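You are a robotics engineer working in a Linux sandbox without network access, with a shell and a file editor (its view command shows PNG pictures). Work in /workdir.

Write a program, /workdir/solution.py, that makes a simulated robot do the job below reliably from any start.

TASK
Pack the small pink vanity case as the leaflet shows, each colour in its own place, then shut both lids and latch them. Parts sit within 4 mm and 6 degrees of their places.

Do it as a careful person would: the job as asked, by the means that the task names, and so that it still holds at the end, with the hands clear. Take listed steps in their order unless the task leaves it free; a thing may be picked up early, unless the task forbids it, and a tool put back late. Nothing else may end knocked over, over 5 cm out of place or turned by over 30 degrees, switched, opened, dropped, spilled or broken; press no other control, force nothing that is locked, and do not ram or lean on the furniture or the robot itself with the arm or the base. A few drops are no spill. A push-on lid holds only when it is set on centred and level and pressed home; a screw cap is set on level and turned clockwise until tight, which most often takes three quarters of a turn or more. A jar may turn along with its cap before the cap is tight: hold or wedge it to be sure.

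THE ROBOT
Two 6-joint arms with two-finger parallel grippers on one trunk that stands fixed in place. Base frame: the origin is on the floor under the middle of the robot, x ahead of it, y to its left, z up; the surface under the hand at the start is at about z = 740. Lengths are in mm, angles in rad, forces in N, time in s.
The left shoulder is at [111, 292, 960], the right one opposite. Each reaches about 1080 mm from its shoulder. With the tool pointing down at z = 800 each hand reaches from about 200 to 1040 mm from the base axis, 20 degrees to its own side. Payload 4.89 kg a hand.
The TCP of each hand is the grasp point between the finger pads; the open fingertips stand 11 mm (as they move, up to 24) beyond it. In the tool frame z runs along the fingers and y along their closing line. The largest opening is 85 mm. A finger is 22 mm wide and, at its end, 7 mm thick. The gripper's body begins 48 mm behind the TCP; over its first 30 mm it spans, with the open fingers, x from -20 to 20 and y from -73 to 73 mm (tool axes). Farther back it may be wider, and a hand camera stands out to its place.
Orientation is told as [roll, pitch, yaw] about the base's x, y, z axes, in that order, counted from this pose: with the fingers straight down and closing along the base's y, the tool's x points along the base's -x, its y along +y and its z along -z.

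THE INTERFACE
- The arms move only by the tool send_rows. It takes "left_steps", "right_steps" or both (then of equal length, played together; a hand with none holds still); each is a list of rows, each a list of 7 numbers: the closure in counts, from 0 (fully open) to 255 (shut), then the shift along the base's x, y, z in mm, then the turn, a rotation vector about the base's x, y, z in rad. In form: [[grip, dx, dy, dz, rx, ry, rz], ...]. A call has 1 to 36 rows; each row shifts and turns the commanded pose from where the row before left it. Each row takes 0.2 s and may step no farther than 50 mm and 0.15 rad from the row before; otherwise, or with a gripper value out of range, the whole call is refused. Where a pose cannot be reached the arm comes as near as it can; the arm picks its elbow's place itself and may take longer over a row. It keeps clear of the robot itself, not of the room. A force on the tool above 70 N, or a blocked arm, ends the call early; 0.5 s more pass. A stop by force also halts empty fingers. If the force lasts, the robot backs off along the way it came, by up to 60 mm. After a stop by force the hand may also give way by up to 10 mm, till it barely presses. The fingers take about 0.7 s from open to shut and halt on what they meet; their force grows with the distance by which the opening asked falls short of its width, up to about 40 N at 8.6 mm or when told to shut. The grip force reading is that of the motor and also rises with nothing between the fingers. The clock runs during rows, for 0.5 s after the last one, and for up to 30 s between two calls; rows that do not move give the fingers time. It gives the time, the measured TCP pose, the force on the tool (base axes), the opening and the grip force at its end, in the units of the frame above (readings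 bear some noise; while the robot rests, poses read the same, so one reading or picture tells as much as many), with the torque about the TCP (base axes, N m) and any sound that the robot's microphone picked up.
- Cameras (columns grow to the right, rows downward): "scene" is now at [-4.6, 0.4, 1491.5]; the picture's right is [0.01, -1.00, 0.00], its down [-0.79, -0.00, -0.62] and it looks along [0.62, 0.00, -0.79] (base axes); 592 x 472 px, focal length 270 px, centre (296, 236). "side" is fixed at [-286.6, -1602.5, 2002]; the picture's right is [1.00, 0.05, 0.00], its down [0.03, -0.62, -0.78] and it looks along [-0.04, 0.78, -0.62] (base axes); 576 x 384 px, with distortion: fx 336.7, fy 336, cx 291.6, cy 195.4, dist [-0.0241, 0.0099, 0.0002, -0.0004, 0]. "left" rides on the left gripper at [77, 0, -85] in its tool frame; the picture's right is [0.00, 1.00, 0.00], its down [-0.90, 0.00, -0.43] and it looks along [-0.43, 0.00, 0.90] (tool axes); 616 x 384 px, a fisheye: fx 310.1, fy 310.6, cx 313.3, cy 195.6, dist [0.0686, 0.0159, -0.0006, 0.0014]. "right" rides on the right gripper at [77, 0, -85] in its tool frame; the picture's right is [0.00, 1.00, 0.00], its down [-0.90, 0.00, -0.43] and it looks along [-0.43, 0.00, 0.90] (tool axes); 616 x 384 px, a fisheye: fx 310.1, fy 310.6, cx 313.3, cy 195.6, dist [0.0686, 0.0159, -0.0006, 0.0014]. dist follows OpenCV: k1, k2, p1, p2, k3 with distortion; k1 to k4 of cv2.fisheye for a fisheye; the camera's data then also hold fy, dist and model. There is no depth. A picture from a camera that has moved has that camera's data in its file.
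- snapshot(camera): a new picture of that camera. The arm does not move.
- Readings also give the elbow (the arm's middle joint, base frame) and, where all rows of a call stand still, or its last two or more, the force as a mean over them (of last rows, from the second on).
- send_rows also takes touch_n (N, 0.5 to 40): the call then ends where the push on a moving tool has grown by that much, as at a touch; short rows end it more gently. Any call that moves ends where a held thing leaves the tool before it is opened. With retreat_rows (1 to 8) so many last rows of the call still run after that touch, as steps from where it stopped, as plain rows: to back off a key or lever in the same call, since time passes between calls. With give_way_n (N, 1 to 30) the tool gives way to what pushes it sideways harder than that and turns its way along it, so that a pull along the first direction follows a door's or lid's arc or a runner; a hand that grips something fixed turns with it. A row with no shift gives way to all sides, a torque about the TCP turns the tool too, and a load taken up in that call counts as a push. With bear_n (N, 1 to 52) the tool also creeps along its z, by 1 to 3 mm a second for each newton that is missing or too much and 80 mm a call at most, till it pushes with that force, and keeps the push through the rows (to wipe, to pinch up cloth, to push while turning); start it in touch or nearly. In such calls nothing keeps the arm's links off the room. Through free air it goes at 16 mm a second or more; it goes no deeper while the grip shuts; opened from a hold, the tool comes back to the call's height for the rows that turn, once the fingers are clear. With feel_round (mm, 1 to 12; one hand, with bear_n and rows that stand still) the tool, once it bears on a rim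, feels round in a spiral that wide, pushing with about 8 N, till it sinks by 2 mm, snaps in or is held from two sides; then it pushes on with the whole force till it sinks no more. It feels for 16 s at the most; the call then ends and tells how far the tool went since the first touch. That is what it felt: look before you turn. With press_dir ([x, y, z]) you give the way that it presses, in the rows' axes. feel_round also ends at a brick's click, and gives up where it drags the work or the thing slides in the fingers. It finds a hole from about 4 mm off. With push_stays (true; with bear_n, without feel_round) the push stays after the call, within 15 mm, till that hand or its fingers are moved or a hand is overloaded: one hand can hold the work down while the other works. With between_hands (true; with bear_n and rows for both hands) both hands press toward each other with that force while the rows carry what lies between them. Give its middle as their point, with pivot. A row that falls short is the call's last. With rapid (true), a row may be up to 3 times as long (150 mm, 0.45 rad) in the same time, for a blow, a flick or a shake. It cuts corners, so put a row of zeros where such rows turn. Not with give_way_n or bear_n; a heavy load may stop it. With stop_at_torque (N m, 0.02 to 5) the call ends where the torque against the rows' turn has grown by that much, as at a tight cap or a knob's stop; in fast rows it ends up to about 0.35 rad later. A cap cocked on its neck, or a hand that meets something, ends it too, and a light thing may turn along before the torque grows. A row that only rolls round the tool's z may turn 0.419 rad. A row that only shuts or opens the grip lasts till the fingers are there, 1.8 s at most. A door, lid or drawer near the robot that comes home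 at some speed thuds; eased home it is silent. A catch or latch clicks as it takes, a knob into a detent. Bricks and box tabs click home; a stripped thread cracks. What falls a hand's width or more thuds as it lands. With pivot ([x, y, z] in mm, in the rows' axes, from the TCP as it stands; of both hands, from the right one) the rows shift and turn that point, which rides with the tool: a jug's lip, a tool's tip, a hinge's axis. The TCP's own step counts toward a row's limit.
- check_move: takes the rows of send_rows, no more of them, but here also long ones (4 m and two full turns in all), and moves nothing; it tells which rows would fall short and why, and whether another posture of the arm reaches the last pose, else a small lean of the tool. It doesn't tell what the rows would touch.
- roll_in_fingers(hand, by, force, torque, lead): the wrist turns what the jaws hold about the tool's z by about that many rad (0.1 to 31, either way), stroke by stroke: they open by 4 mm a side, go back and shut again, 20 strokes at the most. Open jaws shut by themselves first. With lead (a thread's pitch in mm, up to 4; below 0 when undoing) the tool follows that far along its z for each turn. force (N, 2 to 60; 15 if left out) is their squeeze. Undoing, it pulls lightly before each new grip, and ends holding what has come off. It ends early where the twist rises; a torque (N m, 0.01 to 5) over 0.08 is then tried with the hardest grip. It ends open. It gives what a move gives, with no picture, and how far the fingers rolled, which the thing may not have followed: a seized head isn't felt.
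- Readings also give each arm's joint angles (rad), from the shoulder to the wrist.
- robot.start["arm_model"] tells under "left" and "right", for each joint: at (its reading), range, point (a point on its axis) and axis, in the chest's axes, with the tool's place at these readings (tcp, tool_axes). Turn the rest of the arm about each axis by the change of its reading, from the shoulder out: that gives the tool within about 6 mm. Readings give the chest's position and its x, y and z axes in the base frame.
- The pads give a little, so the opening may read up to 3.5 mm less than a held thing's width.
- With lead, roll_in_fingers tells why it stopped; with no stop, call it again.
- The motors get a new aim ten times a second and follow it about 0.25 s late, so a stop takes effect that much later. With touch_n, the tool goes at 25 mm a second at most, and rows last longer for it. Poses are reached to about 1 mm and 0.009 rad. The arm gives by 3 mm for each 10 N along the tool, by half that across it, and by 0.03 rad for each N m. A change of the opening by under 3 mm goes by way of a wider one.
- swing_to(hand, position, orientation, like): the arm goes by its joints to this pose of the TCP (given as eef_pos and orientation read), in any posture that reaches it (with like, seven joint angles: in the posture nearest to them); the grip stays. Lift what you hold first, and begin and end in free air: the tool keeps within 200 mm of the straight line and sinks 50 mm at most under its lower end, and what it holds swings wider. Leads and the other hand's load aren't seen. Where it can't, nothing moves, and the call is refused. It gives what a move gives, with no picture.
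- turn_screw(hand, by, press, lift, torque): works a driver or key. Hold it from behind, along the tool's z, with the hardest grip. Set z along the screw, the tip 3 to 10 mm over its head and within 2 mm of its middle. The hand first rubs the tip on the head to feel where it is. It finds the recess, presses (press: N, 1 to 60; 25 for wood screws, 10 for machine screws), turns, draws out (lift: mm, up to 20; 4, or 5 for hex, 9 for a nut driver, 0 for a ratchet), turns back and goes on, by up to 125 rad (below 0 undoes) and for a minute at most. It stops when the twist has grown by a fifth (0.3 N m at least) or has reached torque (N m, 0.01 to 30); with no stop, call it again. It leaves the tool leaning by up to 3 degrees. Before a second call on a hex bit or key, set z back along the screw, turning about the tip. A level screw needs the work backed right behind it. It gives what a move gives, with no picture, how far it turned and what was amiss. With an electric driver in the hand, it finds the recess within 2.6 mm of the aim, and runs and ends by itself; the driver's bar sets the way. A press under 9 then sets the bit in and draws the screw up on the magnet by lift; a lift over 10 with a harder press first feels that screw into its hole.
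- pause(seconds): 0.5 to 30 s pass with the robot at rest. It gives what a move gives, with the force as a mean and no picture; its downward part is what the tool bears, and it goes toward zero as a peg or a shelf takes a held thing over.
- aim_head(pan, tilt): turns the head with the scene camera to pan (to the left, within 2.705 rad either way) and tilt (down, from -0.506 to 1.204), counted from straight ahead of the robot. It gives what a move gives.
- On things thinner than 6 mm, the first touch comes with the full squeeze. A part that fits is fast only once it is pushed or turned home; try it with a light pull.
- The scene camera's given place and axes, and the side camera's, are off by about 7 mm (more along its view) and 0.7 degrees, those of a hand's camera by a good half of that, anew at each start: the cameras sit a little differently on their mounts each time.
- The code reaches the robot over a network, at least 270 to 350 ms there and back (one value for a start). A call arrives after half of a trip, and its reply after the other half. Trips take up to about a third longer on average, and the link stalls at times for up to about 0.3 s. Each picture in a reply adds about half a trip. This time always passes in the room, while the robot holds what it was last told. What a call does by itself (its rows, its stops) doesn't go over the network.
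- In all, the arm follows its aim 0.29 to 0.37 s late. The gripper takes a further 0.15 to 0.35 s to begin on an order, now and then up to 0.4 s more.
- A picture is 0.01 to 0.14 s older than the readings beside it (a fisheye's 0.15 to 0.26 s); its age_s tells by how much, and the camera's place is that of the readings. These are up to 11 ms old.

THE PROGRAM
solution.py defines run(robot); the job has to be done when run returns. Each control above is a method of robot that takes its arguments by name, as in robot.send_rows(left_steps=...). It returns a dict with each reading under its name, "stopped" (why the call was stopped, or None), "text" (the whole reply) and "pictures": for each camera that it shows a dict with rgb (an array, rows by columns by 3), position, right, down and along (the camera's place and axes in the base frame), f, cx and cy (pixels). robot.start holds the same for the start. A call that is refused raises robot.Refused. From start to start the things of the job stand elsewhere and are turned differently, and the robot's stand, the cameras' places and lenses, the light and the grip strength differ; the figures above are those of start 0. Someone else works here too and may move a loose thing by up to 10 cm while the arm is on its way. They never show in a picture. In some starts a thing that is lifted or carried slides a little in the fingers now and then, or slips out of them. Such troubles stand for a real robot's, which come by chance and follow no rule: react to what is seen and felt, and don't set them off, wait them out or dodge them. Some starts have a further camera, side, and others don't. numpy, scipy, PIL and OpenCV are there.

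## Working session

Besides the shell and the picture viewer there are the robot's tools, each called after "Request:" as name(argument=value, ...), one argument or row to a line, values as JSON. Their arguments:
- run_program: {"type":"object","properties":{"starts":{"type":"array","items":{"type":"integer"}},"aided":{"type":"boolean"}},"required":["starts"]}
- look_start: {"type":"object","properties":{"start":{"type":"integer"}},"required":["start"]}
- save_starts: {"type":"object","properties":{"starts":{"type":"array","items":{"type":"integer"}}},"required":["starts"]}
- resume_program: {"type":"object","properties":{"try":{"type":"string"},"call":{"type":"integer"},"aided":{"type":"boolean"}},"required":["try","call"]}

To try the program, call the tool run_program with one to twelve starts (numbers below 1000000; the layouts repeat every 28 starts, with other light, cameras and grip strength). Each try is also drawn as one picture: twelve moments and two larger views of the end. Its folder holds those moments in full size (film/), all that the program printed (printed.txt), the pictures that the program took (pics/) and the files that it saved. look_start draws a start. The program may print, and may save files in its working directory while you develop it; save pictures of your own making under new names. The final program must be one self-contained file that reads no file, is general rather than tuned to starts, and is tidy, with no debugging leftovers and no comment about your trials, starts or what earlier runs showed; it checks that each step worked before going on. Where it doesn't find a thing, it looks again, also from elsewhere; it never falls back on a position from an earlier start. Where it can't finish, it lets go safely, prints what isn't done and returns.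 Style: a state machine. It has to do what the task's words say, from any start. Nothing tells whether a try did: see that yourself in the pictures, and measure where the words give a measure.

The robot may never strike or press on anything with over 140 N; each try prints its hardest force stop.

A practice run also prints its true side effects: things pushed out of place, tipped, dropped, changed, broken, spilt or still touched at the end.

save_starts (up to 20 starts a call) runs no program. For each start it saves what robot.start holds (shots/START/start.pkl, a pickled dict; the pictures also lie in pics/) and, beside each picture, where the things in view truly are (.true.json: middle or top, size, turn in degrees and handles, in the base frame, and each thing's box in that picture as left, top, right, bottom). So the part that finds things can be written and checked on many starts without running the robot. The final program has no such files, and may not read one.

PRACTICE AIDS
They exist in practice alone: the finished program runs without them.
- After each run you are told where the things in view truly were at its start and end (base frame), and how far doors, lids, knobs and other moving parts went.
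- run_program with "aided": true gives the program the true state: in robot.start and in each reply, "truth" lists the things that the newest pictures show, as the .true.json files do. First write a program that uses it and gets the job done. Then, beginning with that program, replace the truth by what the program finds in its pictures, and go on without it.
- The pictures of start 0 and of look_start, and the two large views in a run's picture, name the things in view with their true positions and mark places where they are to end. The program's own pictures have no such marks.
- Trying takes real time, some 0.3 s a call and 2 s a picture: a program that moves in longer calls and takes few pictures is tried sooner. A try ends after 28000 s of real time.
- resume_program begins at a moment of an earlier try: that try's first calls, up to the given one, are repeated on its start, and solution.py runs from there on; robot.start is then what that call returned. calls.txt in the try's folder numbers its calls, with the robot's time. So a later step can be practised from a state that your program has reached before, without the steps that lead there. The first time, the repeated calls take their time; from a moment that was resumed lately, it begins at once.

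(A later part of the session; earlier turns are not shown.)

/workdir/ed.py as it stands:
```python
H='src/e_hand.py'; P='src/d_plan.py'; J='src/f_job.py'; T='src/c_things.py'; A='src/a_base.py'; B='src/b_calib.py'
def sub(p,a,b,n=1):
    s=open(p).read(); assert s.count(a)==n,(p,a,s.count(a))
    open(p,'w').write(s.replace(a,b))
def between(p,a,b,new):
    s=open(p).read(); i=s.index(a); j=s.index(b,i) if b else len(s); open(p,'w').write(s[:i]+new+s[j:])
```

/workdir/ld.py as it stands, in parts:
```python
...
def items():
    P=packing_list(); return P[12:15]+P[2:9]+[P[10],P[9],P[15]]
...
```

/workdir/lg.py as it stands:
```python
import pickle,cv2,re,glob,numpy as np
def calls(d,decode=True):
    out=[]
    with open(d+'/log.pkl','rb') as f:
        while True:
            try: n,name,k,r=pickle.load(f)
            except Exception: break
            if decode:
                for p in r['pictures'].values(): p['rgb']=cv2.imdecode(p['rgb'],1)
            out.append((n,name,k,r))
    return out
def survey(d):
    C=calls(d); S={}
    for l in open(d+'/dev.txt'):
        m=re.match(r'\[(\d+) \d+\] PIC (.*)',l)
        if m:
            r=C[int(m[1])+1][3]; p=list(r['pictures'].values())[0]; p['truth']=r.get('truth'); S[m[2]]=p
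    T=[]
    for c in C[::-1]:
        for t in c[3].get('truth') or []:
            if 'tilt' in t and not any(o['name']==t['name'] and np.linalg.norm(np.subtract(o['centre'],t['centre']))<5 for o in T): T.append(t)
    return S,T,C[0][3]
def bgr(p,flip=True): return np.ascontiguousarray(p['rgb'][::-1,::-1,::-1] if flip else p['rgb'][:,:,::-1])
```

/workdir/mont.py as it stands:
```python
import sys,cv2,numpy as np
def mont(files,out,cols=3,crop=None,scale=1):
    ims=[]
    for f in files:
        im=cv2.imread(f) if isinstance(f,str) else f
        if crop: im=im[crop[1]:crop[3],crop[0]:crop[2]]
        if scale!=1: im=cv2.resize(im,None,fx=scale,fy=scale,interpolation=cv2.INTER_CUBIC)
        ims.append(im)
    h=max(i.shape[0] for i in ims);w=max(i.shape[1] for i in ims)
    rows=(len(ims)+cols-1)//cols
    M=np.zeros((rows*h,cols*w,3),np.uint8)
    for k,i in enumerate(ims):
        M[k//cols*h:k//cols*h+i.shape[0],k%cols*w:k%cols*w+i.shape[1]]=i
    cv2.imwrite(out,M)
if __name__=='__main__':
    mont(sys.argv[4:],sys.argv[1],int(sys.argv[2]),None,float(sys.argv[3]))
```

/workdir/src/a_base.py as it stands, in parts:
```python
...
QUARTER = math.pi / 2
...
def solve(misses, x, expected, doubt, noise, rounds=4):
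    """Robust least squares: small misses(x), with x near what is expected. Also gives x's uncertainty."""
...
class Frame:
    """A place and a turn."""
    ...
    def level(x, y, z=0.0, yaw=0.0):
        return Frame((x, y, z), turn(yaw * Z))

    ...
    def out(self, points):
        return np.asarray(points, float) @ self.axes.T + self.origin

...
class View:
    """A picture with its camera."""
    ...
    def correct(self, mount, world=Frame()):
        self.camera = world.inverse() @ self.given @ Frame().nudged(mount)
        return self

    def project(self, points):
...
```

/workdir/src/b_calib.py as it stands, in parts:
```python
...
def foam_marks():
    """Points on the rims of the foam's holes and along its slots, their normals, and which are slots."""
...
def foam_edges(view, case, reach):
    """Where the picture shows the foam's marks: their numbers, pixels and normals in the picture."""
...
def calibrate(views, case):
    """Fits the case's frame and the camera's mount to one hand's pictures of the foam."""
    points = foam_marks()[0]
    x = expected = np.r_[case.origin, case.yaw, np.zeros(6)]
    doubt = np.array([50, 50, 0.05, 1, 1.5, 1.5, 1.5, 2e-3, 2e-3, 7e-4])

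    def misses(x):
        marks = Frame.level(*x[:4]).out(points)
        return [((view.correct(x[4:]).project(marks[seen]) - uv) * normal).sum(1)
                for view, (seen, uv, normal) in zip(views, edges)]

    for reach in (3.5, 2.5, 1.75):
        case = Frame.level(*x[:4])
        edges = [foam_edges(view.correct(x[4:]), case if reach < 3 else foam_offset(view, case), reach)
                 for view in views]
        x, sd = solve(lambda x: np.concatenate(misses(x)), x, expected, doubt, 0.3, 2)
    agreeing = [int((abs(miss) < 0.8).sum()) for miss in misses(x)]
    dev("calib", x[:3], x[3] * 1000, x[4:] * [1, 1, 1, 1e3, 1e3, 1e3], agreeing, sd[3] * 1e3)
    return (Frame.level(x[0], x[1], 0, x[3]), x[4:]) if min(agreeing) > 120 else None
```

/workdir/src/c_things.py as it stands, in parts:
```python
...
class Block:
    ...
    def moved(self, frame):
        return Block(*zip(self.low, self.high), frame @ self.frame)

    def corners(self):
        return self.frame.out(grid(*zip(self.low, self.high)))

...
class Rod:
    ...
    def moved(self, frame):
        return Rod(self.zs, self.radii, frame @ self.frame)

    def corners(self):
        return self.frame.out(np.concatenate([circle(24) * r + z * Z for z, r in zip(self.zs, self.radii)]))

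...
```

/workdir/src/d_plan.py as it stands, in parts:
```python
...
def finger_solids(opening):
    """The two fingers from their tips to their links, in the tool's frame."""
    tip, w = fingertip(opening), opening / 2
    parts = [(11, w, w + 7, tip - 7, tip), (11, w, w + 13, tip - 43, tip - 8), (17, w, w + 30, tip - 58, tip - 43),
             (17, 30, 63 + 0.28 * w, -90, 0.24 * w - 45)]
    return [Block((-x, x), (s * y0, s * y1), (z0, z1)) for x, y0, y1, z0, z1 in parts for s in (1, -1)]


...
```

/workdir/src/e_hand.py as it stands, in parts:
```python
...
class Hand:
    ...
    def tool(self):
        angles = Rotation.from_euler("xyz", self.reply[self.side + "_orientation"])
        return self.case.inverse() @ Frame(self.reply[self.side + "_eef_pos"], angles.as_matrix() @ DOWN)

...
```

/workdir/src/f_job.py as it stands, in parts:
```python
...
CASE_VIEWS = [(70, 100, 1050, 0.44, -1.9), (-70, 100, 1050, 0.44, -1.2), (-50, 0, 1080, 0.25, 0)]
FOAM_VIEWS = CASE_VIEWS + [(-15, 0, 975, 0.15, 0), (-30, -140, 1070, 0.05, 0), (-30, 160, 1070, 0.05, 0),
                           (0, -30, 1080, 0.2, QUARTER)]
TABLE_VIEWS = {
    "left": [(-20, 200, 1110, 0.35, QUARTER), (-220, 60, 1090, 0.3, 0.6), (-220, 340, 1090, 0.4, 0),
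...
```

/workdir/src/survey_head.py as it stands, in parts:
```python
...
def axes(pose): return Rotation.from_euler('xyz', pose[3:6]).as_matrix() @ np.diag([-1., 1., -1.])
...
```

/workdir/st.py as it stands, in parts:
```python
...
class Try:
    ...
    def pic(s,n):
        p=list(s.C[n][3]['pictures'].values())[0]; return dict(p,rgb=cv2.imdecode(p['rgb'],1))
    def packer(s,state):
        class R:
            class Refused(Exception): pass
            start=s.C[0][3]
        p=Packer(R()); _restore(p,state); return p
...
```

Request:
run_program(
  starts=[47,48,53,59,60,43,45,50],
  aided=true,
)

```text
start 47: the program ran to its end; ended at 68 s after 32 calls; force stops 0; side effects: none; picture: runs/022_start47/film.png
truly, at the start (base frame, mm): case divider middle [596.0, -417.0, 776.0], turned -90.0 degrees; case divider middle [634.0, -417.0, 776.0], turned -90.0 degrees; matte lip colour middle [295.0, 222.0, 776.0], turned 38.0 degrees; matte lip colour middle [579.0, 291.0, 782.0], turned -134.0 degrees; matte lip colour middle [315.0, -78.0, 782.0], turned 160.0 degrees; matte lip colour middle [336.0, 399.0, 751.0], turned 180.0 degrees; nail lacquer middle [417.0, 402.0, 776.0], turned -105.0 degrees; nail lacquer middle [765.0, 342.0, 776.0], turned 130.0 degrees; nail lacquer middle [719.0, 298.0, 754.0], turned -82.0 degrees; skin tint middle [325.0, 47.0, 782.0], turned -51.0 degrees; skin tint middle [465.0, 264.0, 782.0], turned -174.0 degrees; small lift-out tray middle [432.0, -508.0, 766.0], turned 86.0 degrees; wispy lash box middle [549.0, 381.0, 754.0], turned 42.0 degrees; cotton pad box middle [712.0, 203.0, 750.0], turned -170.0 degrees; brow palette middle [593.0, 169.0, 756.0], turned -90.0 degrees; hoop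 earring box middle [405.0, 180.0, 756.0], turned 90.0 degrees
truly, at the end (base frame, mm): case divider middle [596.0, -417.0, 776.0], turned -90.0 degrees; case divider middle [634.0, -417.0, 776.0], turned -90.0 degrees; matte lip colour middle [295.0, 222.0, 776.0], turned 38.0 degrees; matte lip colour middle [579.0, 291.0, 782.0], turned -134.0 degrees; matte lip colour middle [315.0, -78.0, 782.0], turned 160.0 degrees; matte lip colour middle [336.0, 399.0, 751.0], turned 180.0 degrees; nail lacquer middle [417.0, 402.0, 776.0], turned -105.0 degrees; nail lacquer middle [765.0, 342.0, 776.0], turned 130.0 degrees; nail lacquer middle [719.0, 298.0, 754.0], turned -82.0 degrees; skin tint middle [325.0, 47.0, 782.0], turned -51.0 degrees; skin tint middle [465.0, 264.0, 782.0], turned -174.0 degrees; small lift-out tray middle [432.0, -508.0, 766.0], turned 86.0 degrees; wispy lash box middle [549.0, 381.0, 754.0], turned 42.0 degrees; cotton pad box middle [712.0, 203.0, 750.0], turned -170.0 degrees; brow palette middle [593.0, 169.0, 756.0], turned -90.0 degrees; hoop earring box middle [405.0, 180.0, 756.0], turned 90.0 degrees
Not done: back divider, front divider, red lip colour, pink lip colour, purple lip colour, orange lip colour, teal nail lacquer, yellow nail lacquer, blue nail lacquer, cream skin tint, brown skin tint, tray, green box, lemon box, lilac box, white box, left lid, right lid, back latch, front latch

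start 48: the program ran to its end; ended at 73 s after 33 calls; force stops 0; side effects: none; picture: runs/022_start48/film.png
truly, at the start (base frame, mm): case divider middle [746.0, -367.0, 776.0], turned -90.0 degrees; case divider middle [784.0, -367.0, 776.0], turned -90.0 degrees; matte lip colour middle [450.0, 281.0, 776.0], turned -153.0 degrees; matte lip colour middle [673.0, 473.0, 776.0], turned -166.0 degrees; matte lip colour middle [740.0, 195.0, 782.0], turned 157.0 degrees; matte lip colour middle [616.0, 309.0, 782.0], turned -148.0 degrees; nail lacquer middle [791.0, 66.0, 782.0], turned 29.0 degrees; nail lacquer middle [881.0, 298.0, 776.0], turned 68.0 degrees; nail lacquer middle [553.0, 196.0, 782.0], turned 34.0 degrees; skin tint middle [554.0, 497.0, 776.0], turned -25.0 degrees; skin tint middle [671.0, 375.0, 782.0], turned -130.0 degrees; small lift-out tray middle [593.0, -413.0, 766.0], turned -7.0 degrees; wispy lash box middle [486.0, 375.0, 756.0], turned -151.0 degrees; cotton pad box middle [800.0, 272.0, 756.0], turned -169.0 degrees; brow palette middle [653.0, 206.0, 756.0], turned 50.0 degrees; hoop earring box middle [479.0, 109.0, 756.0], turned 180.0 degrees
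truly, at the end (base frame, mm): case divider middle [746.0, -367.0, 776.0], turned -90.0 degrees; case divider middle [784.0, -367.0, 776.0], turned -90.0 degrees; matte lip colour middle [450.0, 281.0, 776.0], turned -153.0 degrees; matte lip colour middle [673.0, 473.0, 776.0], turned -166.0 degrees; matte lip colour middle [740.0, 195.0, 782.0], turned 157.0 degrees; matte lip colour middle [616.0, 309.0, 782.0], turned -148.0 degrees; nail lacquer middle [791.0, 66.0, 782.0], turned 29.0 degrees; nail lacquer middle [881.0, 298.0, 776.0], turned 68.0 degrees; nail lacquer middle [553.0, 196.0, 782.0], turned 34.0 degrees; skin tint middle [554.0, 497.0, 776.0], turned -25.0 degrees; skin tint middle [671.0, 375.0, 782.0], turned -130.0 degrees; small lift-out tray middle [593.0, -413.0, 766.0], turned -7.0 degrees; wispy lash box middle [486.0, 375.0, 756.0], turned -151.0 degrees; cotton pad box middle [800.0, 272.0, 756.0], turned -169.0 degrees; brow palette middle [653.0, 206.0, 756.0], turned 50.0 degrees; hoop earring box middle [479.0, 109.0, 756.0], turned 180.0 degrees
Not done: back divider, front divider, red lip colour, pink lip colour, purple lip colour, orange lip colour, teal nail lacquer, yellow nail lacquer, blue nail lacquer, cream skin tint, brown skin tint, tray, green box, lemon box, lilac box, white box, left lid, right lid, back latch, front latch

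start 53: the program ran to its end; ended at 69 s after 32 calls; force stops 0; side effects: none; picture: runs/022_start53/film.png
truly, at the start (base frame, mm): case divider middle [596.0, -267.0, 776.0], turned -90.0 degrees; case divider middle [634.0, -267.0, 776.0], turned -90.0 degrees; matte lip colour middle [296.0, 305.0, 776.0], turned 99.0 degrees; matte lip colour middle [322.0, 565.0, 776.0], turned 63.0 degrees; matte lip colour middle [331.0, 92.0, 782.0], turned 88.0 degrees; matte lip colour middle [520.0, 574.0, 776.0], turned -125.0 degrees; nail lacquer middle [405.0, 496.0, 782.0], turned 2.0 degrees; nail lacquer middle [337.0, 215.0, 782.0], turned -62.0 degrees; nail lacquer middle [642.0, 263.0, 782.0], turned -134.0 degrees; skin tint middle [445.0, 558.0, 776.0], turned 128.0 degrees; skin tint middle [631.0, 321.0, 782.0], turned 92.0 degrees; small lift-out tray middle [434.0, -360.0, 766.0], turned 117.0 degrees; wispy lash box middle [617.0, 518.0, 755.0], turned 174.0 degrees; cotton pad box middle [544.0, 450.0, 756.0], turned 1.0 degrees; brow palette middle [638.0, 393.0, 756.0], turned -88.0 degrees; hoop earring box middle [483.0, 321.0, 756.0], turned -90.0 degrees
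truly, at the end (base frame, mm): case divider middle [596.0, -267.0, 776.0], turned -90.0 degrees; case divider middle [634.0, -267.0, 776.0], turned -90.0 degrees; matte lip colour middle [296.0, 305.0, 776.0], turned 99.0 degrees; matte lip colour middle [322.0, 565.0, 776.0], turned 63.0 degrees; matte lip colour middle [331.0, 92.0, 782.0], turned 88.0 degrees; matte lip colour middle [520.0, 574.0, 776.0], turned -125.0 degrees; nail lacquer middle [405.0, 496.0, 782.0], turned 2.0 degrees; nail lacquer middle [337.0, 215.0, 782.0], turned -62.0 degrees; nail lacquer middle [642.0, 263.0, 782.0], turned -134.0 degrees; skin tint middle [445.0, 558.0, 776.0], turned 128.0 degrees; skin tint middle [631.0, 321.0, 782.0], turned 92.0 degrees; small lift-out tray middle [434.0, -360.0, 766.0], turned 117.0 degrees; wispy lash box middle [617.0, 518.0, 755.0], turned 174.0 degrees; cotton pad box middle [544.0, 450.0, 756.0], turned 1.0 degrees; brow palette middle [638.0, 393.0, 756.0], turned -88.0 degrees; hoop earring box middle [483.0, 321.0, 756.0], turned -90.0 degrees
Not done: back divider, front divider, red lip colour, pink lip colour, purple lip colour, orange lip colour, teal nail lacquer, yellow nail lacquer, blue nail lacquer, cream skin tint, brown skin tint, tray, green box, lemon box, lilac box, white box, left lid, right lid, back latch, front latch

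start 59: the program ran to its end; ended at 71 s after 32 calls; force stops 0; side effects: none; picture: runs/022_start59/film.png
truly, at the start (base frame, mm): case divider middle [696.0, -367.0, 776.0], turned -90.0 degrees; case divider middle [734.0, -367.0, 776.0], turned -90.0 degrees; matte lip colour middle [561.0, 162.0, 782.0], turned 4.0 degrees; matte lip colour middle [394.0, 57.0, 776.0], turned 69.0 degrees; matte lip colour middle [430.0, 16.0, 782.0], turned -67.0 degrees; matte lip colour middle [425.0, 337.0, 782.0], turned 127.0 degrees; nail lacquer middle [424.0, 129.0, 782.0], turned 59.0 degrees; nail lacquer middle [553.0, 461.0, 776.0], turned -16.0 degrees; nail lacquer middle [509.0, 248.0, 782.0], turned -14.0 degrees; skin tint middle [509.0, 375.0, 782.0], turned -16.0 degrees; skin tint middle [586.0, 319.0, 782.0], turned 25.0 degrees; small lift-out tray middle [542.0, -448.0, 766.0], turned 1.0 degrees; wispy lash box middle [745.0, 379.0, 756.0], turned -106.0 degrees; cotton pad box middle [693.0, 296.0, 756.0], turned -90.0 degrees; brow palette middle [726.0, 200.0, 756.0], turned 163.0 degrees; hoop earring box middle [701.0, 467.0, 750.0], turned -71.0 degrees
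truly, at the end (base frame, mm): case divider middle [696.0, -367.0, 776.0], turned -90.0 degrees; case divider middle [734.0, -367.0, 776.0], turned -90.0 degrees; matte lip colour middle [561.0, 162.0, 782.0], turned 4.0 degrees; matte lip colour middle [394.0, 57.0, 776.0], turned 69.0 degrees; matte lip colour middle [430.0, 16.0, 782.0], turned -67.0 degrees; matte lip colour middle [425.0, 337.0, 782.0], turned 127.0 degrees; nail lacquer middle [424.0, 129.0, 782.0], turned 59.0 degrees; nail lacquer middle [553.0, 461.0, 776.0], turned -16.0 degrees; nail lacquer middle [509.0, 248.0, 782.0], turned -14.0 degrees; skin tint middle [509.0, 375.0, 782.0], turned -16.0 degrees; skin tint middle [586.0, 319.0, 782.0], turned 25.0 degrees; small lift-out tray middle [542.0, -448.0, 766.0], turned 1.0 degrees; wispy lash box middle [745.0, 379.0, 756.0], turned -106.0 degrees; cotton pad box middle [693.0, 296.0, 756.0], turned -90.0 degrees; brow palette middle [726.0, 200.0, 756.0], turned 163.0 degrees; hoop earring box middle [701.0, 467.0, 750.0], turned -71.0 degrees
Not done: back divider, front divider, red lip colour, pink lip colour, purple lip colour, orange lip colour, teal nail lacquer, yellow nail lacquer, blue nail lacquer, cream skin tint, brown skin tint, tray, green box, lemon box, lilac box, white box, left lid, right lid, back latch, front latch

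start 60: the program ran to its end; ended at 67 s after 32 calls; force stops 0; side effects: none; picture: runs/022_start60/film.png
truly, at the start (base frame, mm): case divider middle [546.0, -367.0, 776.0], turned -90.0 degrees; case divider middle [584.0, -367.0, 776.0], turned -90.0 degrees; matte lip colour middle [245.0, 177.0, 776.0], turned 171.0 degrees; matte lip colour middle [272.0, 111.0, 782.0], turned 116.0 degrees; matte lip colour middle [333.0, 205.0, 782.0], turned -69.0 degrees; matte lip colour middle [241.0, 400.0, 776.0], turned -115.0 degrees; nail lacquer middle [603.0, 470.0, 776.0], turned 123.0 degrees; nail lacquer middle [597.0, 118.0, 782.0], turned 7.0 degrees; nail lacquer middle [358.0, 262.0, 782.0], turned -54.0 degrees; skin tint middle [659.0, 198.0, 776.0], turned 26.0 degrees; skin tint middle [451.0, 184.0, 782.0], turned 175.0 degrees; small lift-out tray middle [381.0, -334.0, 766.0], turned -177.0 degrees; wispy lash box middle [449.0, 451.0, 753.0], turned -169.0 degrees; cotton pad box middle [567.0, 293.0, 756.0], turned -36.0 degrees; brow palette middle [323.0, 413.0, 755.0], turned -104.0 degrees; hoop earring box middle [435.0, 254.0, 756.0], turned -5.0 degrees
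truly, at the end (base frame, mm): case divider middle [546.0, -367.0, 776.0], turned -90.0 degrees; case divider middle [584.0, -367.0, 776.0], turned -90.0 degrees; matte lip colour middle [245.0, 177.0, 776.0], turned 171.0 degrees; matte lip colour middle [272.0, 111.0, 782.0], turned 116.0 degrees; matte lip colour middle [333.0, 205.0, 782.0], turned -69.0 degrees; matte lip colour middle [241.0, 400.0, 776.0], turned -115.0 degrees; nail lacquer middle [603.0, 470.0, 776.0], turned 123.0 degrees; nail lacquer middle [597.0, 118.0, 782.0], turned 7.0 degrees; nail lacquer middle [358.0, 262.0, 782.0], turned -54.0 degrees; skin tint middle [659.0, 198.0, 776.0], turned 26.0 degrees; skin tint middle [451.0, 184.0, 782.0], turned 175.0 degrees; small lift-out tray middle [381.0, -334.0, 766.0], turned -177.0 degrees; wispy lash box middle [449.0, 451.0, 753.0], turned -169.0 degrees; cotton pad box middle [567.0, 293.0, 756.0], turned -36.0 degrees; brow palette middle [323.0, 413.0, 755.0], turned -104.0 degrees; hoop earring box middle [435.0, 254.0, 756.0], turned -5.0 degrees
truly, parts that move: vanity case handle lid turns from 0 (shut) to 135 (open) degrees: 135 at the start, 135 to 135 on the way, 135 at the end; vanity case plain lid turns from 0 (shut) to 135 (open) degrees: 135 at the start, 135 to 135 on the way, 135 at the end
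Not done: back divider, front divider, red lip colour, pink lip colour, purple lip colour, orange lip colour, teal nail lacquer, yellow nail lacquer, blue nail lacquer, cream skin tint, brown skin tint, tray, green box, lemon box, lilac box, white box, left lid, right lid, back latch, front latch

start 43: the program ran to its end; ended at 67 s after 32 calls; force stops 0; side effects: none; picture: runs/022_start43/film.png
truly, at the start (base frame, mm): case divider middle [646.0, -367.0, 776.0], turned -90.0 degrees; case divider middle [684.0, -367.0, 776.0], turned -90.0 degrees; matte lip colour middle [438.0, 470.0, 776.0], turned -19.0 degrees; matte lip colour middle [391.0, 466.0, 776.0], turned -2.0 degrees; matte lip colour middle [342.0, 408.0, 776.0], turned -162.0 degrees; matte lip colour middle [577.0, 182.0, 782.0], turned 79.0 degrees; nail lacquer middle [553.0, 334.0, 782.0], turned -147.0 degrees; nail lacquer middle [616.0, 354.0, 782.0], turned 18.0 degrees; nail lacquer middle [461.0, 519.0, 754.0], turned 35.0 degrees; skin tint middle [738.0, 444.0, 776.0], turned -107.0 degrees; skin tint middle [516.0, 450.0, 757.0], turned 170.0 degrees; small lift-out tray middle [488.0, -367.0, 766.0], turned -90.0 degrees; wispy lash box middle [836.0, 331.0, 750.0], turned 70.0 degrees; cotton pad box middle [643.0, 296.0, 756.0], turned -90.0 degrees; brow palette middle [715.0, 220.0, 755.0], turned -100.0 degrees; hoop earring box middle [488.0, 284.0, 756.0], turned -175.0 degrees
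truly, at the end (base frame, mm): case divider middle [646.0, -367.0, 776.0], turned -90.0 degrees; case divider middle [684.0, -367.0, 776.0], turned -90.0 degrees; matte lip colour middle [438.0, 470.0, 776.0], turned -19.0 degrees; matte lip colour middle [391.0, 466.0, 776.0], turned -2.0 degrees; matte lip colour middle [342.0, 408.0, 776.0], turned -162.0 degrees; matte lip colour middle [577.0, 182.0, 782.0], turned 79.0 degrees; nail lacquer middle [553.0, 334.0, 782.0], turned -147.0 degrees; nail lacquer middle [616.0, 354.0, 782.0], turned 18.0 degrees; nail lacquer middle [461.0, 519.0, 754.0], turned 35.0 degrees; skin tint middle [738.0, 444.0, 776.0], turned -107.0 degrees; skin tint middle [516.0, 450.0, 757.0], turned 170.0 degrees; small lift-out tray middle [488.0, -367.0, 766.0], turned -90.0 degrees; wispy lash box middle [836.0, 331.0, 750.0], turned 70.0 degrees; cotton pad box middle [643.0, 296.0, 756.0], turned -90.0 degrees; brow palette middle [715.0, 220.0, 755.0], turned -100.0 degrees; hoop earring box middle [488.0, 284.0, 756.0], turned -175.0 degrees
Not done: back divider, front divider, red lip colour, pink lip colour, purple lip colour, orange lip colour, teal nail lacquer, yellow nail lacquer, blue nail lacquer, cream skin tint, brown skin tint, tray, green box, lemon box, lilac box, white box, left lid, right lid, back latch, front latch

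start 45: the program ran to its end; ended at 70 s after 32 calls; force stops 0; side effects: none; picture: runs/022_start45/film.png
truly, at the start (base frame, mm): case divider middle [546.0, -367.0, 776.0], turned -90.0 degrees; case divider middle [584.0, -367.0, 776.0], turned -90.0 degrees; matte lip colour middle [482.0, 474.0, 776.0], turned -99.0 degrees; matte lip colour middle [387.0, 347.0, 782.0], turned 134.0 degrees; matte lip colour middle [309.0, 447.0, 751.0], turned 174.0 degrees; matte lip colour middle [646.0, 224.0, 751.0], turned -90.0 degrees; nail lacquer middle [246.0, 217.0, 776.0], turned 44.0 degrees; nail lacquer middle [421.0, 470.0, 776.0], turned 157.0 degrees; nail lacquer middle [399.0, 287.0, 782.0], turned 103.0 degrees; skin tint middle [633.0, 313.0, 776.0], turned -170.0 degrees; skin tint middle [290.0, 97.0, 782.0], turned 2.0 degrees; small lift-out tray middle [395.0, -404.0, 766.0], turned -98.0 degrees; wispy lash box middle [595.0, 431.0, 754.0], turned 38.0 degrees; cotton pad box middle [513.0, 322.0, 756.0], turned 103.0 degrees; brow palette middle [457.0, 197.0, 756.0], turned -173.0 degrees; hoop earring box middle [365.0, 174.0, 756.0], turned 75.0 degrees
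truly, at the end (base frame, mm): case divider middle [546.0, -367.0, 776.0], turned -90.0 degrees; case divider middle [584.0, -367.0, 776.0], turned -90.0 degrees; matte lip colour middle [482.0, 474.0, 776.0], turned -99.0 degrees; matte lip colour middle [387.0, 347.0, 782.0], turned 134.0 degrees; matte lip colour middle [309.0, 447.0, 751.0], turned 174.0 degrees; matte lip colour middle [646.0, 224.0, 751.0], turned -90.0 degrees; nail lacquer middle [246.0, 217.0, 776.0], turned 44.0 degrees; nail lacquer middle [421.0, 470.0, 776.0], turned 157.0 degrees; nail lacquer middle [399.0, 287.0, 782.0], turned 103.0 degrees; skin tint middle [633.0, 313.0, 776.0], turned -170.0 degrees; skin tint middle [290.0, 97.0, 782.0], turned 2.0 degrees; small lift-out tray middle [395.0, -404.0, 766.0], turned -98.0 degrees; wispy lash box middle [595.0, 431.0, 754.0], turned 38.0 degrees; cotton pad box middle [513.0, 322.0, 756.0], turned 103.0 degrees; brow palette middle [457.0, 197.0, 756.0], turned -173.0 degrees; hoop earring box middle [365.0, 174.0, 756.0], turned 75.0 degrees
Not done: back divider, front divider, red lip colour, pink lip colour, purple lip colour, orange lip colour, teal nail lacquer, yellow nail lacquer, blue nail lacquer, cream skin tint, brown skin tint, tray, green box, lemon box, lilac box, white box, left lid, right lid, back latch, front latch

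start 50: the program ran to its end; ended at 69 s after 32 calls; force stops 0; side effects: none; picture: runs/022_start50/film.png
truly, at the start (base frame, mm): case divider middle [696.0, -267.0, 776.0], turned -90.0 degrees; case divider middle [734.0, -267.0, 776.0], turned -90.0 degrees; matte lip colour middle [415.0, 122.0, 782.0], turned 3.0 degrees; matte lip colour middle [452.0, 296.0, 782.0], turned -91.0 degrees; matte lip colour middle [621.0, 445.0, 782.0], turned -100.0 degrees; matte lip colour middle [503.0, 592.0, 776.0], turned -131.0 degrees; nail lacquer middle [800.0, 367.0, 776.0], turned 170.0 degrees; nail lacquer middle [382.0, 179.0, 776.0], turned -119.0 degrees; nail lacquer middle [432.0, 440.0, 782.0], turned 103.0 degrees; skin tint middle [453.0, 368.0, 782.0], turned 29.0 degrees; skin tint middle [439.0, 568.0, 776.0], turned 30.0 degrees; small lift-out tray middle [541.0, -316.0, 766.0], turned 162.0 degrees; wispy lash box middle [738.0, 502.0, 756.0], turned -121.0 degrees; cotton pad box middle [693.0, 396.0, 756.0], turned -90.0 degrees; brow palette middle [683.0, 285.0, 756.0], turned 15.0 degrees; hoop earring box middle [569.0, 290.0, 756.0], turned 95.0 degrees
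truly, at the end (base frame, mm): case divider middle [696.0, -267.0, 776.0], turned -90.0 degrees; case divider middle [734.0, -267.0, 776.0], turned -90.0 degrees; matte lip colour middle [415.0, 122.0, 782.0], turned 3.0 degrees; matte lip colour middle [452.0, 296.0, 782.0], turned -91.0 degrees; matte lip colour middle [621.0, 445.0, 782.0], turned -100.0 degrees; matte lip colour middle [503.0, 592.0, 776.0], turned -131.0 degrees; nail lacquer middle [800.0, 367.0, 776.0], turned 170.0 degrees; nail lacquer middle [382.0, 179.0, 776.0], turned -119.0 degrees; nail lacquer middle [432.0, 440.0, 782.0], turned 103.0 degrees; skin tint middle [453.0, 368.0, 782.0], turned 29.0 degrees; skin tint middle [439.0, 568.0, 776.0], turned 30.0 degrees; small lift-out tray middle [541.0, -316.0, 766.0], turned 162.0 degrees; wispy lash box middle [738.0, 502.0, 756.0], turned -121.0 degrees; cotton pad box middle [693.0, 396.0, 756.0], turned -90.0 degrees; brow palette middle [683.0, 285.0, 756.0], turned 15.0 degrees; hoop earring box middle [569.0, 290.0, 756.0], turned 95.0 degrees
Not done: back divider, front divider, red lip colour, pink lip colour, purple lip colour, orange lip colour, teal nail lacquer, yellow nail lacquer, blue nail lacquer, cream skin tint, brown skin tint, tray, green box, lemon box, lilac box, white box, left lid, right lid, back latch, front latch
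```

```bash
cd /workdir && cat > tc4.py <<'E'
from st import *
P=foam_marks()[0]; R={}
subs={'all':range(7),'old':[0,1,2,3,6],'no3':[0,1,2,4,5,6],'no2':[0,1,3,4,5,6],'no01':[2,3,4,5,6]}
for d in sorted(glob.glob('runs/022*')):
    T=Try(d); p=T.packer([s for s in T.S if s[1]=='<lambda>'][0][2])
    for h in (p.left,p.right):
        ns=[c[0] for c in T.C if c[1]=='snapshot' and c[2]['camera']==h.side][:7]
        V=[View(T.pic(n)).correct(h.mount) for n in ns]
        E=[foam_edges(v,h.case,1.75) for v in V]; C=np.round(h.case.origin/50-[.66,.1,0])*50+[33,5,0]
        def mis(v,e,c,m): return ((v.correct(m).project(Frame.level(*c).out(P[e[0]]))-e[1])*e[2]).sum(1)
        x0=np.r_[h.case.origin,0]
        for k,ix in subs.items():
          for roll in (7e-4,2e-3,2e-2):
            x,sd=solve(lambda x:np.concatenate([mis(V[i],E[i],x[:4],x[4:]) for i in ix]),np.r_[x0,h.mount],np.r_[x0,np.zeros(6)],np.r_[50,50,.05,1,1.5,1.5,1.5,2e-3,2e-3,roll],.3,2)
            R.setdefault((k,roll),[]).append(np.r_[x[:2]-C[:2],x[3]*1e3])
        print(d[9:],h.side[0],R['all',2e-2][-1],[len(e[0]) for e in E],[int((abs(mis(v,e,[*h.case.origin,h.case.yaw],h.mount))<.8).sum()) for v,e in zip(V,E)])
for k,r in R.items(): r=np.array(r); print(k,'mean',r.mean(0),'sd',r.std(0),'max',abs(r).max(0))
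E
OMP_NUM_THREADS=1 python tc4.py; grep -h "STOP\|REACH\|MISS" runs/022*/dev.txt
```

```text
start43 l [ 0.79  0.75 -0.9 ] [259, 263, 258, 259, 235, 215, 260] [252, 253, 257, 246, 227, 205, 257]
start43 r [0.37 0.13 0.4 ] [251, 259, 258, 256, 229, 228, 263] [241, 256, 255, 248, 227, 217, 261]
start45 l [-0.93  0.65 -0.46] [262, 262, 259, 265, 216, 195, 258] [252, 259, 251, 263, 205, 192, 257]
start45 r [-0.03  0.21 -0.28] [259, 264, 257, 266, 211, 211, 265] [256, 260, 254, 262, 204, 205, 262]
start47 l [ 0.38 -0.39 -0.67] [265, 262, 260, 257, 231, 227, 259] [258, 242, 258, 255, 219, 217, 256]
start47 r [-0.43  0.05  0.03] [256, 264, 259, 265, 224, 220, 261] [249, 256, 258, 250, 216, 208, 260]
start48 l [-0.16 -0.41 -1.8 ] [263, 262, 259, 266, 233, 201, 262] [250, 254, 254, 259, 220, 195, 253]
start48 r [ 0.02  0.05 -0.62] [258, 262, 260, 266, 212, 209, 262] [253, 256, 255, 263, 206, 195, 258]
start50 l [0.38 1.02 0.1 ] [259, 261, 256, 259, 221, 202, 260] [255, 249, 254, 256, 212, 191, 257]
start50 r [0.51 0.17 1.75] [253, 258, 255, 258, 207, 213, 260] [245, 250, 252, 255, 195, 196, 258]
start53 l [ 1.08 -0.36  0.71] [263, 262, 258, 264, 226, 208, 261] [258, 252, 255, 260, 220, 197, 258]
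start53 r [ 0.28 -0.12 -0.17] [258, 263, 259, 260, 218, 213, 260] [250, 253, 255, 256, 211, 204, 259]
start59 l [ 0.17 -0.86 -0.11] [258, 253, 255, 263, 223, 220, 259] [244, 231, 253, 250, 203, 204, 252]
start59 r [-0.13 -0.26  0.76] [254, 260, 259, 267, 214, 215, 264] [248, 259, 257, 265, 210, 204, 259]
start60 l [-0.87 -0.19 -0.52] [262, 261, 260, 266, 218, 221, 259] [255, 256, 256, 259, 201, 210, 257]
start60 r [-0.33  0.37  0.33] [257, 263, 259, 266, 218, 211, 263] [249, 257, 256, 258, 199, 197, 261]
('all', 0.0007) mean [ 0.07  0.05 -0.15] sd [0.53 0.47 0.71] max [1.08 1.02 1.79]
('all', 0.002) mean [ 0.07  0.05 -0.1 ] sd [0.53 0.47 0.77] max [1.08 1.02 1.8 ]
('all', 0.02) mean [ 0.07  0.05 -0.09] sd [0.53 0.47 0.78] max [1.08 1.02 1.8 ]
('old', 0.0007) mean [ 0.06  0.02 -0.43] sd [0.53 0.47 3.35] max [1.01 1.05 8.38]
('old', 0.002) mean [0.06 0.02 0.33] sd [0.53 0.47 2.06] max [1.03 1.04 4.31]
('old', 0.02) mean [0.06 0.03 0.6 ] sd [0.53 0.47 2.24] max [1.04 1.04 5.37]
('no3', 0.0007) mean [ 0.06  0.02 -0.39] sd [0.53 0.47 0.73] max [1.08 0.99 2.11]
('no3', 0.002) mean [ 0.06  0.02 -0.34] sd [0.53 0.47 0.72] max [1.08 0.99 2.12]
('no3', 0.02) mean [ 0.06  0.02 -0.34] sd [0.53 0.47 0.72] max [1.08 0.99 2.12]
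('no2', 0.0007) mean [ 0.07  0.06 -0.13] sd [0.53 0.48 0.69] max [1.1  1.05 1.73]
('no2', 0.002) mean [ 0.07  0.06 -0.08] sd [0.53 0.48 0.74] max [1.1  1.04 1.74]
('no2', 0.02) mean [ 0.07  0.06 -0.07] sd [0.53 0.48 0.75] max [1.1  1.04 1.74]
('no01', 0.0007) mean [ 0.07  0.04 -0.14] sd [0.57 0.51 0.82] max [1.17 0.99 2.08]
('no01', 0.002) mean [ 0.07  0.04 -0.09] sd [0.57 0.51 0.88] max [1.18 0.98 2.1 ]
('no01', 0.02) mean [ 0.07  0.04 -0.08] sd [0.57 0.51 0.89] max [1.18 0.98 2.1 ]
[12 26] REACH [  10.6 -122.1  959.7] 816.56
[13 27] REACH [   9.8 -120.8  967.9] 816.85
```

```bash
cd /workdir && cat > tmp.py <<'E'
from ed import *
between(J,'FOAM_VIEWS =','TABLE_VIEWS','''FOAM_VIEWS = CASE_VIEWS[:2] + [(-15, 0, 975, 0.15, 0), (-30, -110, 1070, 0.05, 0), (-30, 175, 1070, 0.05, 0),
                               (0, -30, 1080, 0.2, QUARTER)]
''')
sub(B,'2e-3, 2e-3, 7e-4]','2e-3, 2e-3, 2e-3]')
E
python tmp.py; cat bx.py; for s in 50 54 58; do echo $s; sed -n '/== approach tray/,/AMISS/p' runs/019_start$s/dev.txt | grep "held\|seat \[\|sits\|eased" | cut -c1-135; done
```

```text
import sys,glob,re,numpy as np
from lg import calls
for d in sorted(sum([glob.glob('runs/%s*'%a) for a in sys.argv[1:]],[])):
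    C=calls(d,False); L=open(d+'/dev.txt').read().split('\n')
    for i,l in enumerate(L):
        m=re.match(r'\[(\d+) \d+\] == release (\w+) box',l)
        if m:
            n=int(m[1]); a,b=C[n][3],C[n+1][3]
            s=next((x for x in L[i:i+6] if 'sits' in x),None)
            if not s: continue
            off=np.array(re.search(r'\[([^\[]*)\] \d$',s)[1].split(),float)
            tc=np.array(a['left_eef_pos']); o=np.round(tc/50-[.66,.1,0])*50
            h=next(x for x in L[i::-1] if '] held' in x); e=re.search(r'ERR \[([^\]]*)\]',h); e=e and np.array(e[1].split(),float)
            sg=1 if m[2] in('green','lilac') else -1
            print(d[5:],m[2].ljust(6),'op %.1f->%.1f dt %.2f'%(a['left_opening'],b['left_opening'],b['t']-a['t']),'z %.1f'%tc[2],np.round(a['left_orientation'],2),'outward off %.1f'%(sg*off[1]),'heldErr %.1f'%(sg*e[1]) if e is not None else '')
50
[376 824] held tray at [  1.3  -2.1 886.8] ERR [ 0.3 -0.1 -0.2] tilt 0.7/1 dyaw 0.1 [ 0.2   0.   -0.89] -0.92 5.90
[380 835] seat [0. 0. 0.] [-0.29  0.34 -0.42]
[385 843] sits tray at [  0.3  -0.1 850. ] ERR [ 0.3 -0.1  1. ] tilt 0.0/0 dyaw 0.2 0.78 [-0.11 -0.27 -0.  ] 1
[396 867] held white box at [-57.5 -43.3 873.5] ERR [-0.5 -1.3  0.5] tilt 0.5/1 dyaw -0.7 [0.07 0.   1.09] -0.10 50.90
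[398 874] seat [0. 0. 0.] [0.08 0.24 0.51]
[404 883] sits white box at [-58.6 -40.4 842.3] ERR [-0.6  0.6  0.3] tilt 0.0/0 dyaw 0.6 0.71 [-0.92  2.23  0.  ] 1
[414 904] held green box at [ 57.9  43.  875.1] ERR [-0.1 -1.   1.1] tilt 0.1/3 dyaw -0.0 [ 0.12  0.   -0.45] -0.06 51.30
[416 912] seat [0. 0. 0.] [-0.8  -0.03  1.78]
[422 920] sits green box at [ 57.6  43.8 842.3] ERR [-0.4 -0.2  0.3] tilt 0.0/0 dyaw 0.4 0.63 [-0.07  1.2  -0.  ] 1
[432 941] held lilac box at [-58.1  42.6 874.5] ERR [-1.1 -0.4  0.5] tilt 0.4/0 dyaw -0.3 [-0.24  0.    0.14] 0.14 51.90
[434 949] seat [0. 0. 0.] [0.08 0.3  0.43]
[440 957] sits lilac box at [-57.7  45.8 842.3] ERR [-0.7 -0.2  0.3] tilt 0.0/0 dyaw 0.2 0.62 [0.   3.22 0.  ] 1
[446 970] sits green box at [ 57.5  45.8 842.3] ERR [ 0.5 -0.2  0.3] tilt 0.0/0 dyaw 0.2 0.71 [-0.23  3.21 -0.  ] 3
54
[301 658] held tray at [  0.4  -1.2 884.5] ERR [ 0.4 -0.2 -0.5] tilt 0.2/0 dyaw 0.1 [ 0.37  0.   -0.87] -0.06 6.10
[304 667] seat [0. 0. 0.] [-0.05 -0.45 -0.97]
[309 675] sits tray at [  0.  -1. 850.] ERR [ 0. -1.  1.] tilt 0.0/0 dyaw 0.4 0.78 [-1.02 -0.01 -0.  ] 1
[340 745] held white box at [-58.2 -43.2 872.8] ERR [-0.2  0.8  0.8] tilt 0.3/1 dyaw -0.8 [0.39 0.   0.4 ] -0.36 51.10
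[343 754] seat [0. 0. 0.] [ 1.42 -1.36  0.45]
[349 762] sits white box at [-57.6 -44.6 842.3] ERR [-0.6  0.4  0.3] tilt 0.0/0 dyaw -0.3 0.80 [ 0.06 -1.97  0.  ] 1
[359 784] held green box at [ 56.6  44.8 874.9] ERR [-0.4  0.8 -0.1] tilt 0.2/0 dyaw -0.1 [-0.27  0.    0.46] -0.14 51.30
[361 792] seat [0. 0. 0.] [-0.76  0.63  0.16]
[367 801] sits green box at [ 56.7  42.5 842.3] ERR [-0.3 -0.5  0.3] tilt 0.0/0 dyaw 0.3 0.74 [-0.99 -0.14  0.  ] 1
[377 822] held lemon box at [ 58.4 -43.3 875.3] ERR [-0.6  0.7  0.3] tilt 0.4/0 dyaw 0.4 [-0.05  0.    0.06] -0.19 51.60
[379 830] seat [0. 0. 0.] [ 0.18 -0.51 -0.59]
[385 839] sits lemon box at [ 58.3 -44.6 842.3] ERR [-0.7  0.4  0.3] tilt 0.0/0 dyaw -0.3 0.79 [ 0.62 -1.97  0.  ] 1
[395 858] held lilac box at [-57.8  44.7 877.8] ERR [0.2 0.7 0.8] tilt 0.2/2 dyaw -0.3 [0.15 0.   0.33] -0.12 51.90
[398 867] seat [0. 0. 0.] [0.33 1.15 1.01]
[404 876] sits lilac box at [-57.6  41.8 842.3] ERR [-0.6 -0.2  0.3] tilt 0.0/0 dyaw 0.2 0.73 [ 0.13 -0.82  0.  ] 1
[410 889] sits green box at [ 56.9  41.1 842.3] ERR [-0.1  0.1  0.3] tilt 0.0/0 dyaw 0.1 0.75 [-0.8  -1.47  0.  ] 3
[410 889] sits lemon box at [ 58.8 -45.5 842.3] ERR [-0.2 -0.5  0.3] tilt 0.0/0 dyaw -0.4 0.88 [ 1.1  -2.86  0.  ] 3
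[410 889] sits lilac box at [-57.7  41.8 842.3] ERR [-0.7 -0.2  0.3] tilt 0.0/0 dyaw 0.1 0.85 [ 0.03 -0.78  0.  ] 3
[410 889] sits white box at [-57.2 -46.6 842.3] ERR [-0.2 -0.6  0.3] tilt 0.0/0 dyaw 0.8 0.81 [ 0.48 -3.96  0.  ] 3
58
[292 625] held tray at [ -0.2  -0.7 888. ] ERR [-0.2 -0.7  1. ] tilt 0.4/0 dyaw 0.1 [-0.25  0.   -2.86] -0.32 5.70
[294 632] seat [0. 0. 0.] [0.2  0.32 0.17]
[299 639] sits tray at [ -0.3   0.6 850. ] ERR [-0.3 -0.4  1. ] tilt 0.0/0 dyaw 0.1 0.78 [ 0.63  0.29 -0.  ] 1
[310 665] held green box at [ 57.6  41.1 874.7] ERR [ 0.6  0.1 -1.3] tilt 0.5/1 dyaw -0.8 [-0.29  0.    0.27] 0.01 51.10
[312 672] seat [0. 0. 0.] [-0.13 -1.76 -0.96]
[318 680] sits green box at [ 57.7  40.9 842.3] ERR [-0.3 -0.1  0.3] tilt 0.0/0 dyaw 0.2 0.76 [-0.03 -1.7  -0.  ] 1
[328 703] held lilac box at [-57.   43.6 875.4] ERR [ 0.  -0.4  0.4] tilt 0.1/0 dyaw -0.0 [-0.01  0.    0.23] 0.01 52.20
[332 712] seat [0. 0. 0.] [-0.16 -1.08 -0.06]
[338 721] sits lilac box at [-59.1  41.7 842.3] ERR [-0.1 -0.3  0.3] tilt 0.0/0 dyaw -0.1 0.80 [-1.41 -0.93 -0.  ] 1
[348 740] held white box at [-57.5 -42.3 875. ] ERR [ 0.5 -0.3 -1. ] tilt 0.3/1 dyaw -0.1 [-0.29  0.    0.27] -0.14 50.90
[350 747] seat [0. 0. 0.] [ 0.02  0.31 -0.23]
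[356 756] sits white box at [-59.6 -42.3 842.3] ERR [-0.6 -0.3  0.3] tilt 0.0/0 dyaw -0.3 0.79 [-1.92  0.27 -0.  ] 1
[366 776] held lemon box at [ 57.5 -44.3 872.8] ERR [ 0.5 -0.3 -0.2] tilt 0.3/0 dyaw 0.1 [-0.75  0.    0.82] 0.02 51.20
[370 786] seat [0. 0. 0.] [-1.4   0.74 -0.53]
[376 794] sits lemon box at [ 56.6 -43.6 842.3] ERR [-0.4 -0.6  0.3] tilt 0.0/0 dyaw 0.0 0.65 [-1.14 -1.03 -0.  ] 1
[382 807] sits green box at [ 58.   39.  842.3] ERR [0.  0.  0.3] tilt 0.0/0 dyaw -0.0 0.70 [ 0.35 -3.57 -0.  ] 3
```

```bash
cd /workdir && cat > bx2.py <<'E'
import sys,re
from st import *
for d in sorted(sum((glob.glob('runs/%s*'%r) for r in sys.argv[1:]),[])):
    T=Try(d); out=[]; last=None
    for s in T.S:
        if s[1]=='release' and s[2]['target']=='place' and s[2]['thing']>11:
            p=T.packer(s[2]); h=p.left; n=s[0]; sg=np.sign(p.thing.place.origin[1])
            C=np.round(h.case.origin/50-[.66,.1,0])*50+[33,5,0]
            def tray(ns):
                for m in ns:
                    for x in (T.C[m][3].get('truth') or []) if T.C[m][3]['pictures'] else []:
                        if 'tray' in x['name']: return x['centre'][1]-C[1]
                return np.nan
            a,b=tray(range(n,0,-1)),tray(range(n,min(n+12,len(T.C))))
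            res=[]
            for m in (n,n+2):
                h.reply=T.C[m][3]; q=np.concatenate([b_.moved(h.tool).corners() for b_ in finger_solids(h.opening)[2:4]])
                q=q+h.case.origin-C; res+=[q[:,2].min(),(sg*q[:,1]).max()-sg*a]
            print(d[9:],p.thing.name[:5],'tilt %2d'%np.degrees(np.arccos(-h.tool.axes[2,2])),'seat z %.1f y %.1f | open z %.1f y %.1f'%tuple(res),'tray out %.0f -> %.0f'%(sg*a,sg*b),'PUSH' if sg*(b-a)>0.5 else '')
E
OMP_NUM_THREADS=1 python bx2.py 019 | sort -k11,11n
```

```text
start50 green tilt  0 seat z 851.4 y 82.3 | open z 854.0 y 84.8 tray out 0 -> 0 
start50 green tilt  0 seat z 854.0 y 79.5 | open z 857.1 y 82.7 tray out 2 -> 2 
start50 lemon tilt  0 seat z 850.1 y 82.8 | open z 852.8 y 84.9 tray out -2 -> -2 
start50 lilac tilt  0 seat z 854.4 y 81.2 | open z 858.0 y 83.7 tray out 2 -> 2 
start50 lilac tilt 24 seat z 845.4 y 82.9 | open z 848.6 y 85.4 tray out 0 -> 2 PUSH
start50 white tilt  0 seat z 851.5 y 79.7 | open z 854.5 y 81.5 tray out -0 -> -0 
start50 white tilt  0 seat z 851.5 y 82.2 | open z 854.6 y 85.0 tray out -2 -> -2 
start51 green tilt  0 seat z 849.8 y 80.7 | open z 852.5 y 83.2 tray out 0 -> 0 
start51 lemon tilt  0 seat z 849.8 y 81.3 | open z 853.3 y 83.9 tray out -0 -> -0 
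start51 lilac tilt 24 seat z 847.1 y 81.0 | open z 850.2 y 83.0 tray out 0 -> 0 
start51 white tilt  0 seat z 850.2 y 80.8 | open z 853.1 y 83.3 tray out -0 -> -0 
start53 green tilt  0 seat z 849.5 y 79.7 | open z 852.5 y 83.0 tray out 1 -> 1 
start53 lemon tilt  0 seat z 848.8 y 82.4 | open z 851.6 y 84.6 tray out -1 -> -1 
start53 lilac tilt  0 seat z 849.3 y 80.4 | open z 852.1 y 82.8 tray out 1 -> 1 
start53 white tilt  0 seat z 850.2 y 82.4 | open z 853.2 y 85.2 tray out -1 -> -1 
start54 green tilt  0 seat z 849.0 y 81.0 | open z 851.8 y 83.6 tray out 0 -> 0 
start54 lemon tilt  0 seat z 848.1 y 82.7 | open z 850.5 y 84.9 tray out -0 -> 2 PUSH
start54 lilac tilt  0 seat z 855.3 y 79.7 | open z 857.8 y 81.6 tray out 1 -> 1 
start54 lilac tilt 24 seat z 848.2 y 83.9 | open z 851.3 y 85.7 tray out -2 -> -2 
start54 white tilt  0 seat z 850.5 y 83.5 | open z 852.5 y 86.2 tray out -0 -> -0 
start54 white tilt 12 seat z 855.9 y 83.6 | open z 858.3 y 87.2 tray out -1 -> -1 
start55 green tilt  0 seat z 849.0 y 82.3 | open z 852.0 y 84.8 tray out 0 -> 0 
start55 lemon tilt  0 seat z 849.5 y 80.9 | open z 852.2 y 83.6 tray out -0 -> -0 
start55 lilac tilt  0 seat z 849.7 y 82.3 | open z 852.9 y 84.2 tray out 0 -> 0 
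start55 white tilt  0 seat z 850.4 y 80.8 | open z 853.4 y 83.7 tray out -0 -> -0 
start56 green tilt  0 seat z 851.5 y 80.9 | open z 854.7 y 82.9 tray out 0 -> 0 
start56 lemon tilt  0 seat z 849.3 y 81.6 | open z 852.4 y 84.4 tray out -0 -> -0 
start56 lilac tilt  0 seat z 849.5 y 81.0 | open z 852.1 y 83.5 tray out 0 -> 0 
start56 white tilt  0 seat z 848.9 y 81.5 | open z 852.5 y 84.3 tray out -0 -> -0 
start57 green tilt  0 seat z 850.7 y 81.6 | open z 854.2 y 84.9 tray out 0 -> 0 
start57 lemon tilt  0 seat z 848.9 y 80.7 | open z 851.9 y 83.5 tray out -0 -> -0 
start57 lilac tilt 24 seat z 847.2 y 82.6 | open z 850.0 y 84.7 tray out 0 -> 0 
start57 white tilt 11 seat z 847.8 y 80.1 | open z 851.1 y 83.3 tray out -0 -> -0 
start58 green tilt  0 seat z 847.9 y 78.3 | open z 852.4 y 81.3 tray out 1 -> 1 
start58 green tilt  0 seat z 850.5 y 82.5 | open z 853.3 y 86.5 tray out -2 -> -2 
start58 lemon tilt 23 seat z 847.0 y 81.7 | open z 849.2 y 84.7 tray out -1 -> 1 PUSH
start58 lilac tilt  0 seat z 850.7 y 79.7 | open z 853.4 y 82.1 tray out 1 -> 1 
start58 white tilt 11 seat z 847.5 y 81.7 | open z 850.7 y 84.7 tray out -1 -> -1 
start59 green tilt  0 seat z 849.4 y 80.4 | open z 852.4 y 82.9 tray out 0 -> 0 
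start59 lemon tilt  0 seat z 848.9 y 81.6 | open z 852.2 y 84.4 tray out -0 -> 1 PUSH
start59 lilac tilt 11 seat z 848.7 y 81.2 | open z 851.3 y 84.3 tray out -1 -> -1 
start59 white tilt  0 seat z 850.3 y 81.7 | open z 853.3 y 84.5 tray out 1 -> 1 
start60 green tilt  0 seat z 851.8 y 82.0 | open z 855.6 y 84.5 tray out -1 -> -1 
start60 lemon tilt  0 seat z 851.0 y 81.4 | open z 853.9 y 84.7 tray out 1 -> 1 
start60 lilac tilt 24 seat z 848.3 y 82.4 | open z 850.9 y 83.7 tray out -1 -> -1 
start60 white tilt  0 seat z 848.8 y 80.3 | open z 852.2 y 83.2 tray out 1 -> 1 
start61 green tilt  0 seat z 848.8 y 79.6 | open z 852.1 y 82.9 tray out 0 -> 0 
start61 lemon tilt  0 seat z 849.8 y 82.2 | open z 852.4 y 84.7 tray out -0 -> -0 
start61 lilac tilt 24 seat z 846.1 y 81.1 | open z 848.9 y 83.4 tray out 0 -> 0 
start61 white tilt  0 seat z 848.7 y 81.9 | open z 851.9 y 85.1 tray out -0 -> -0 
```

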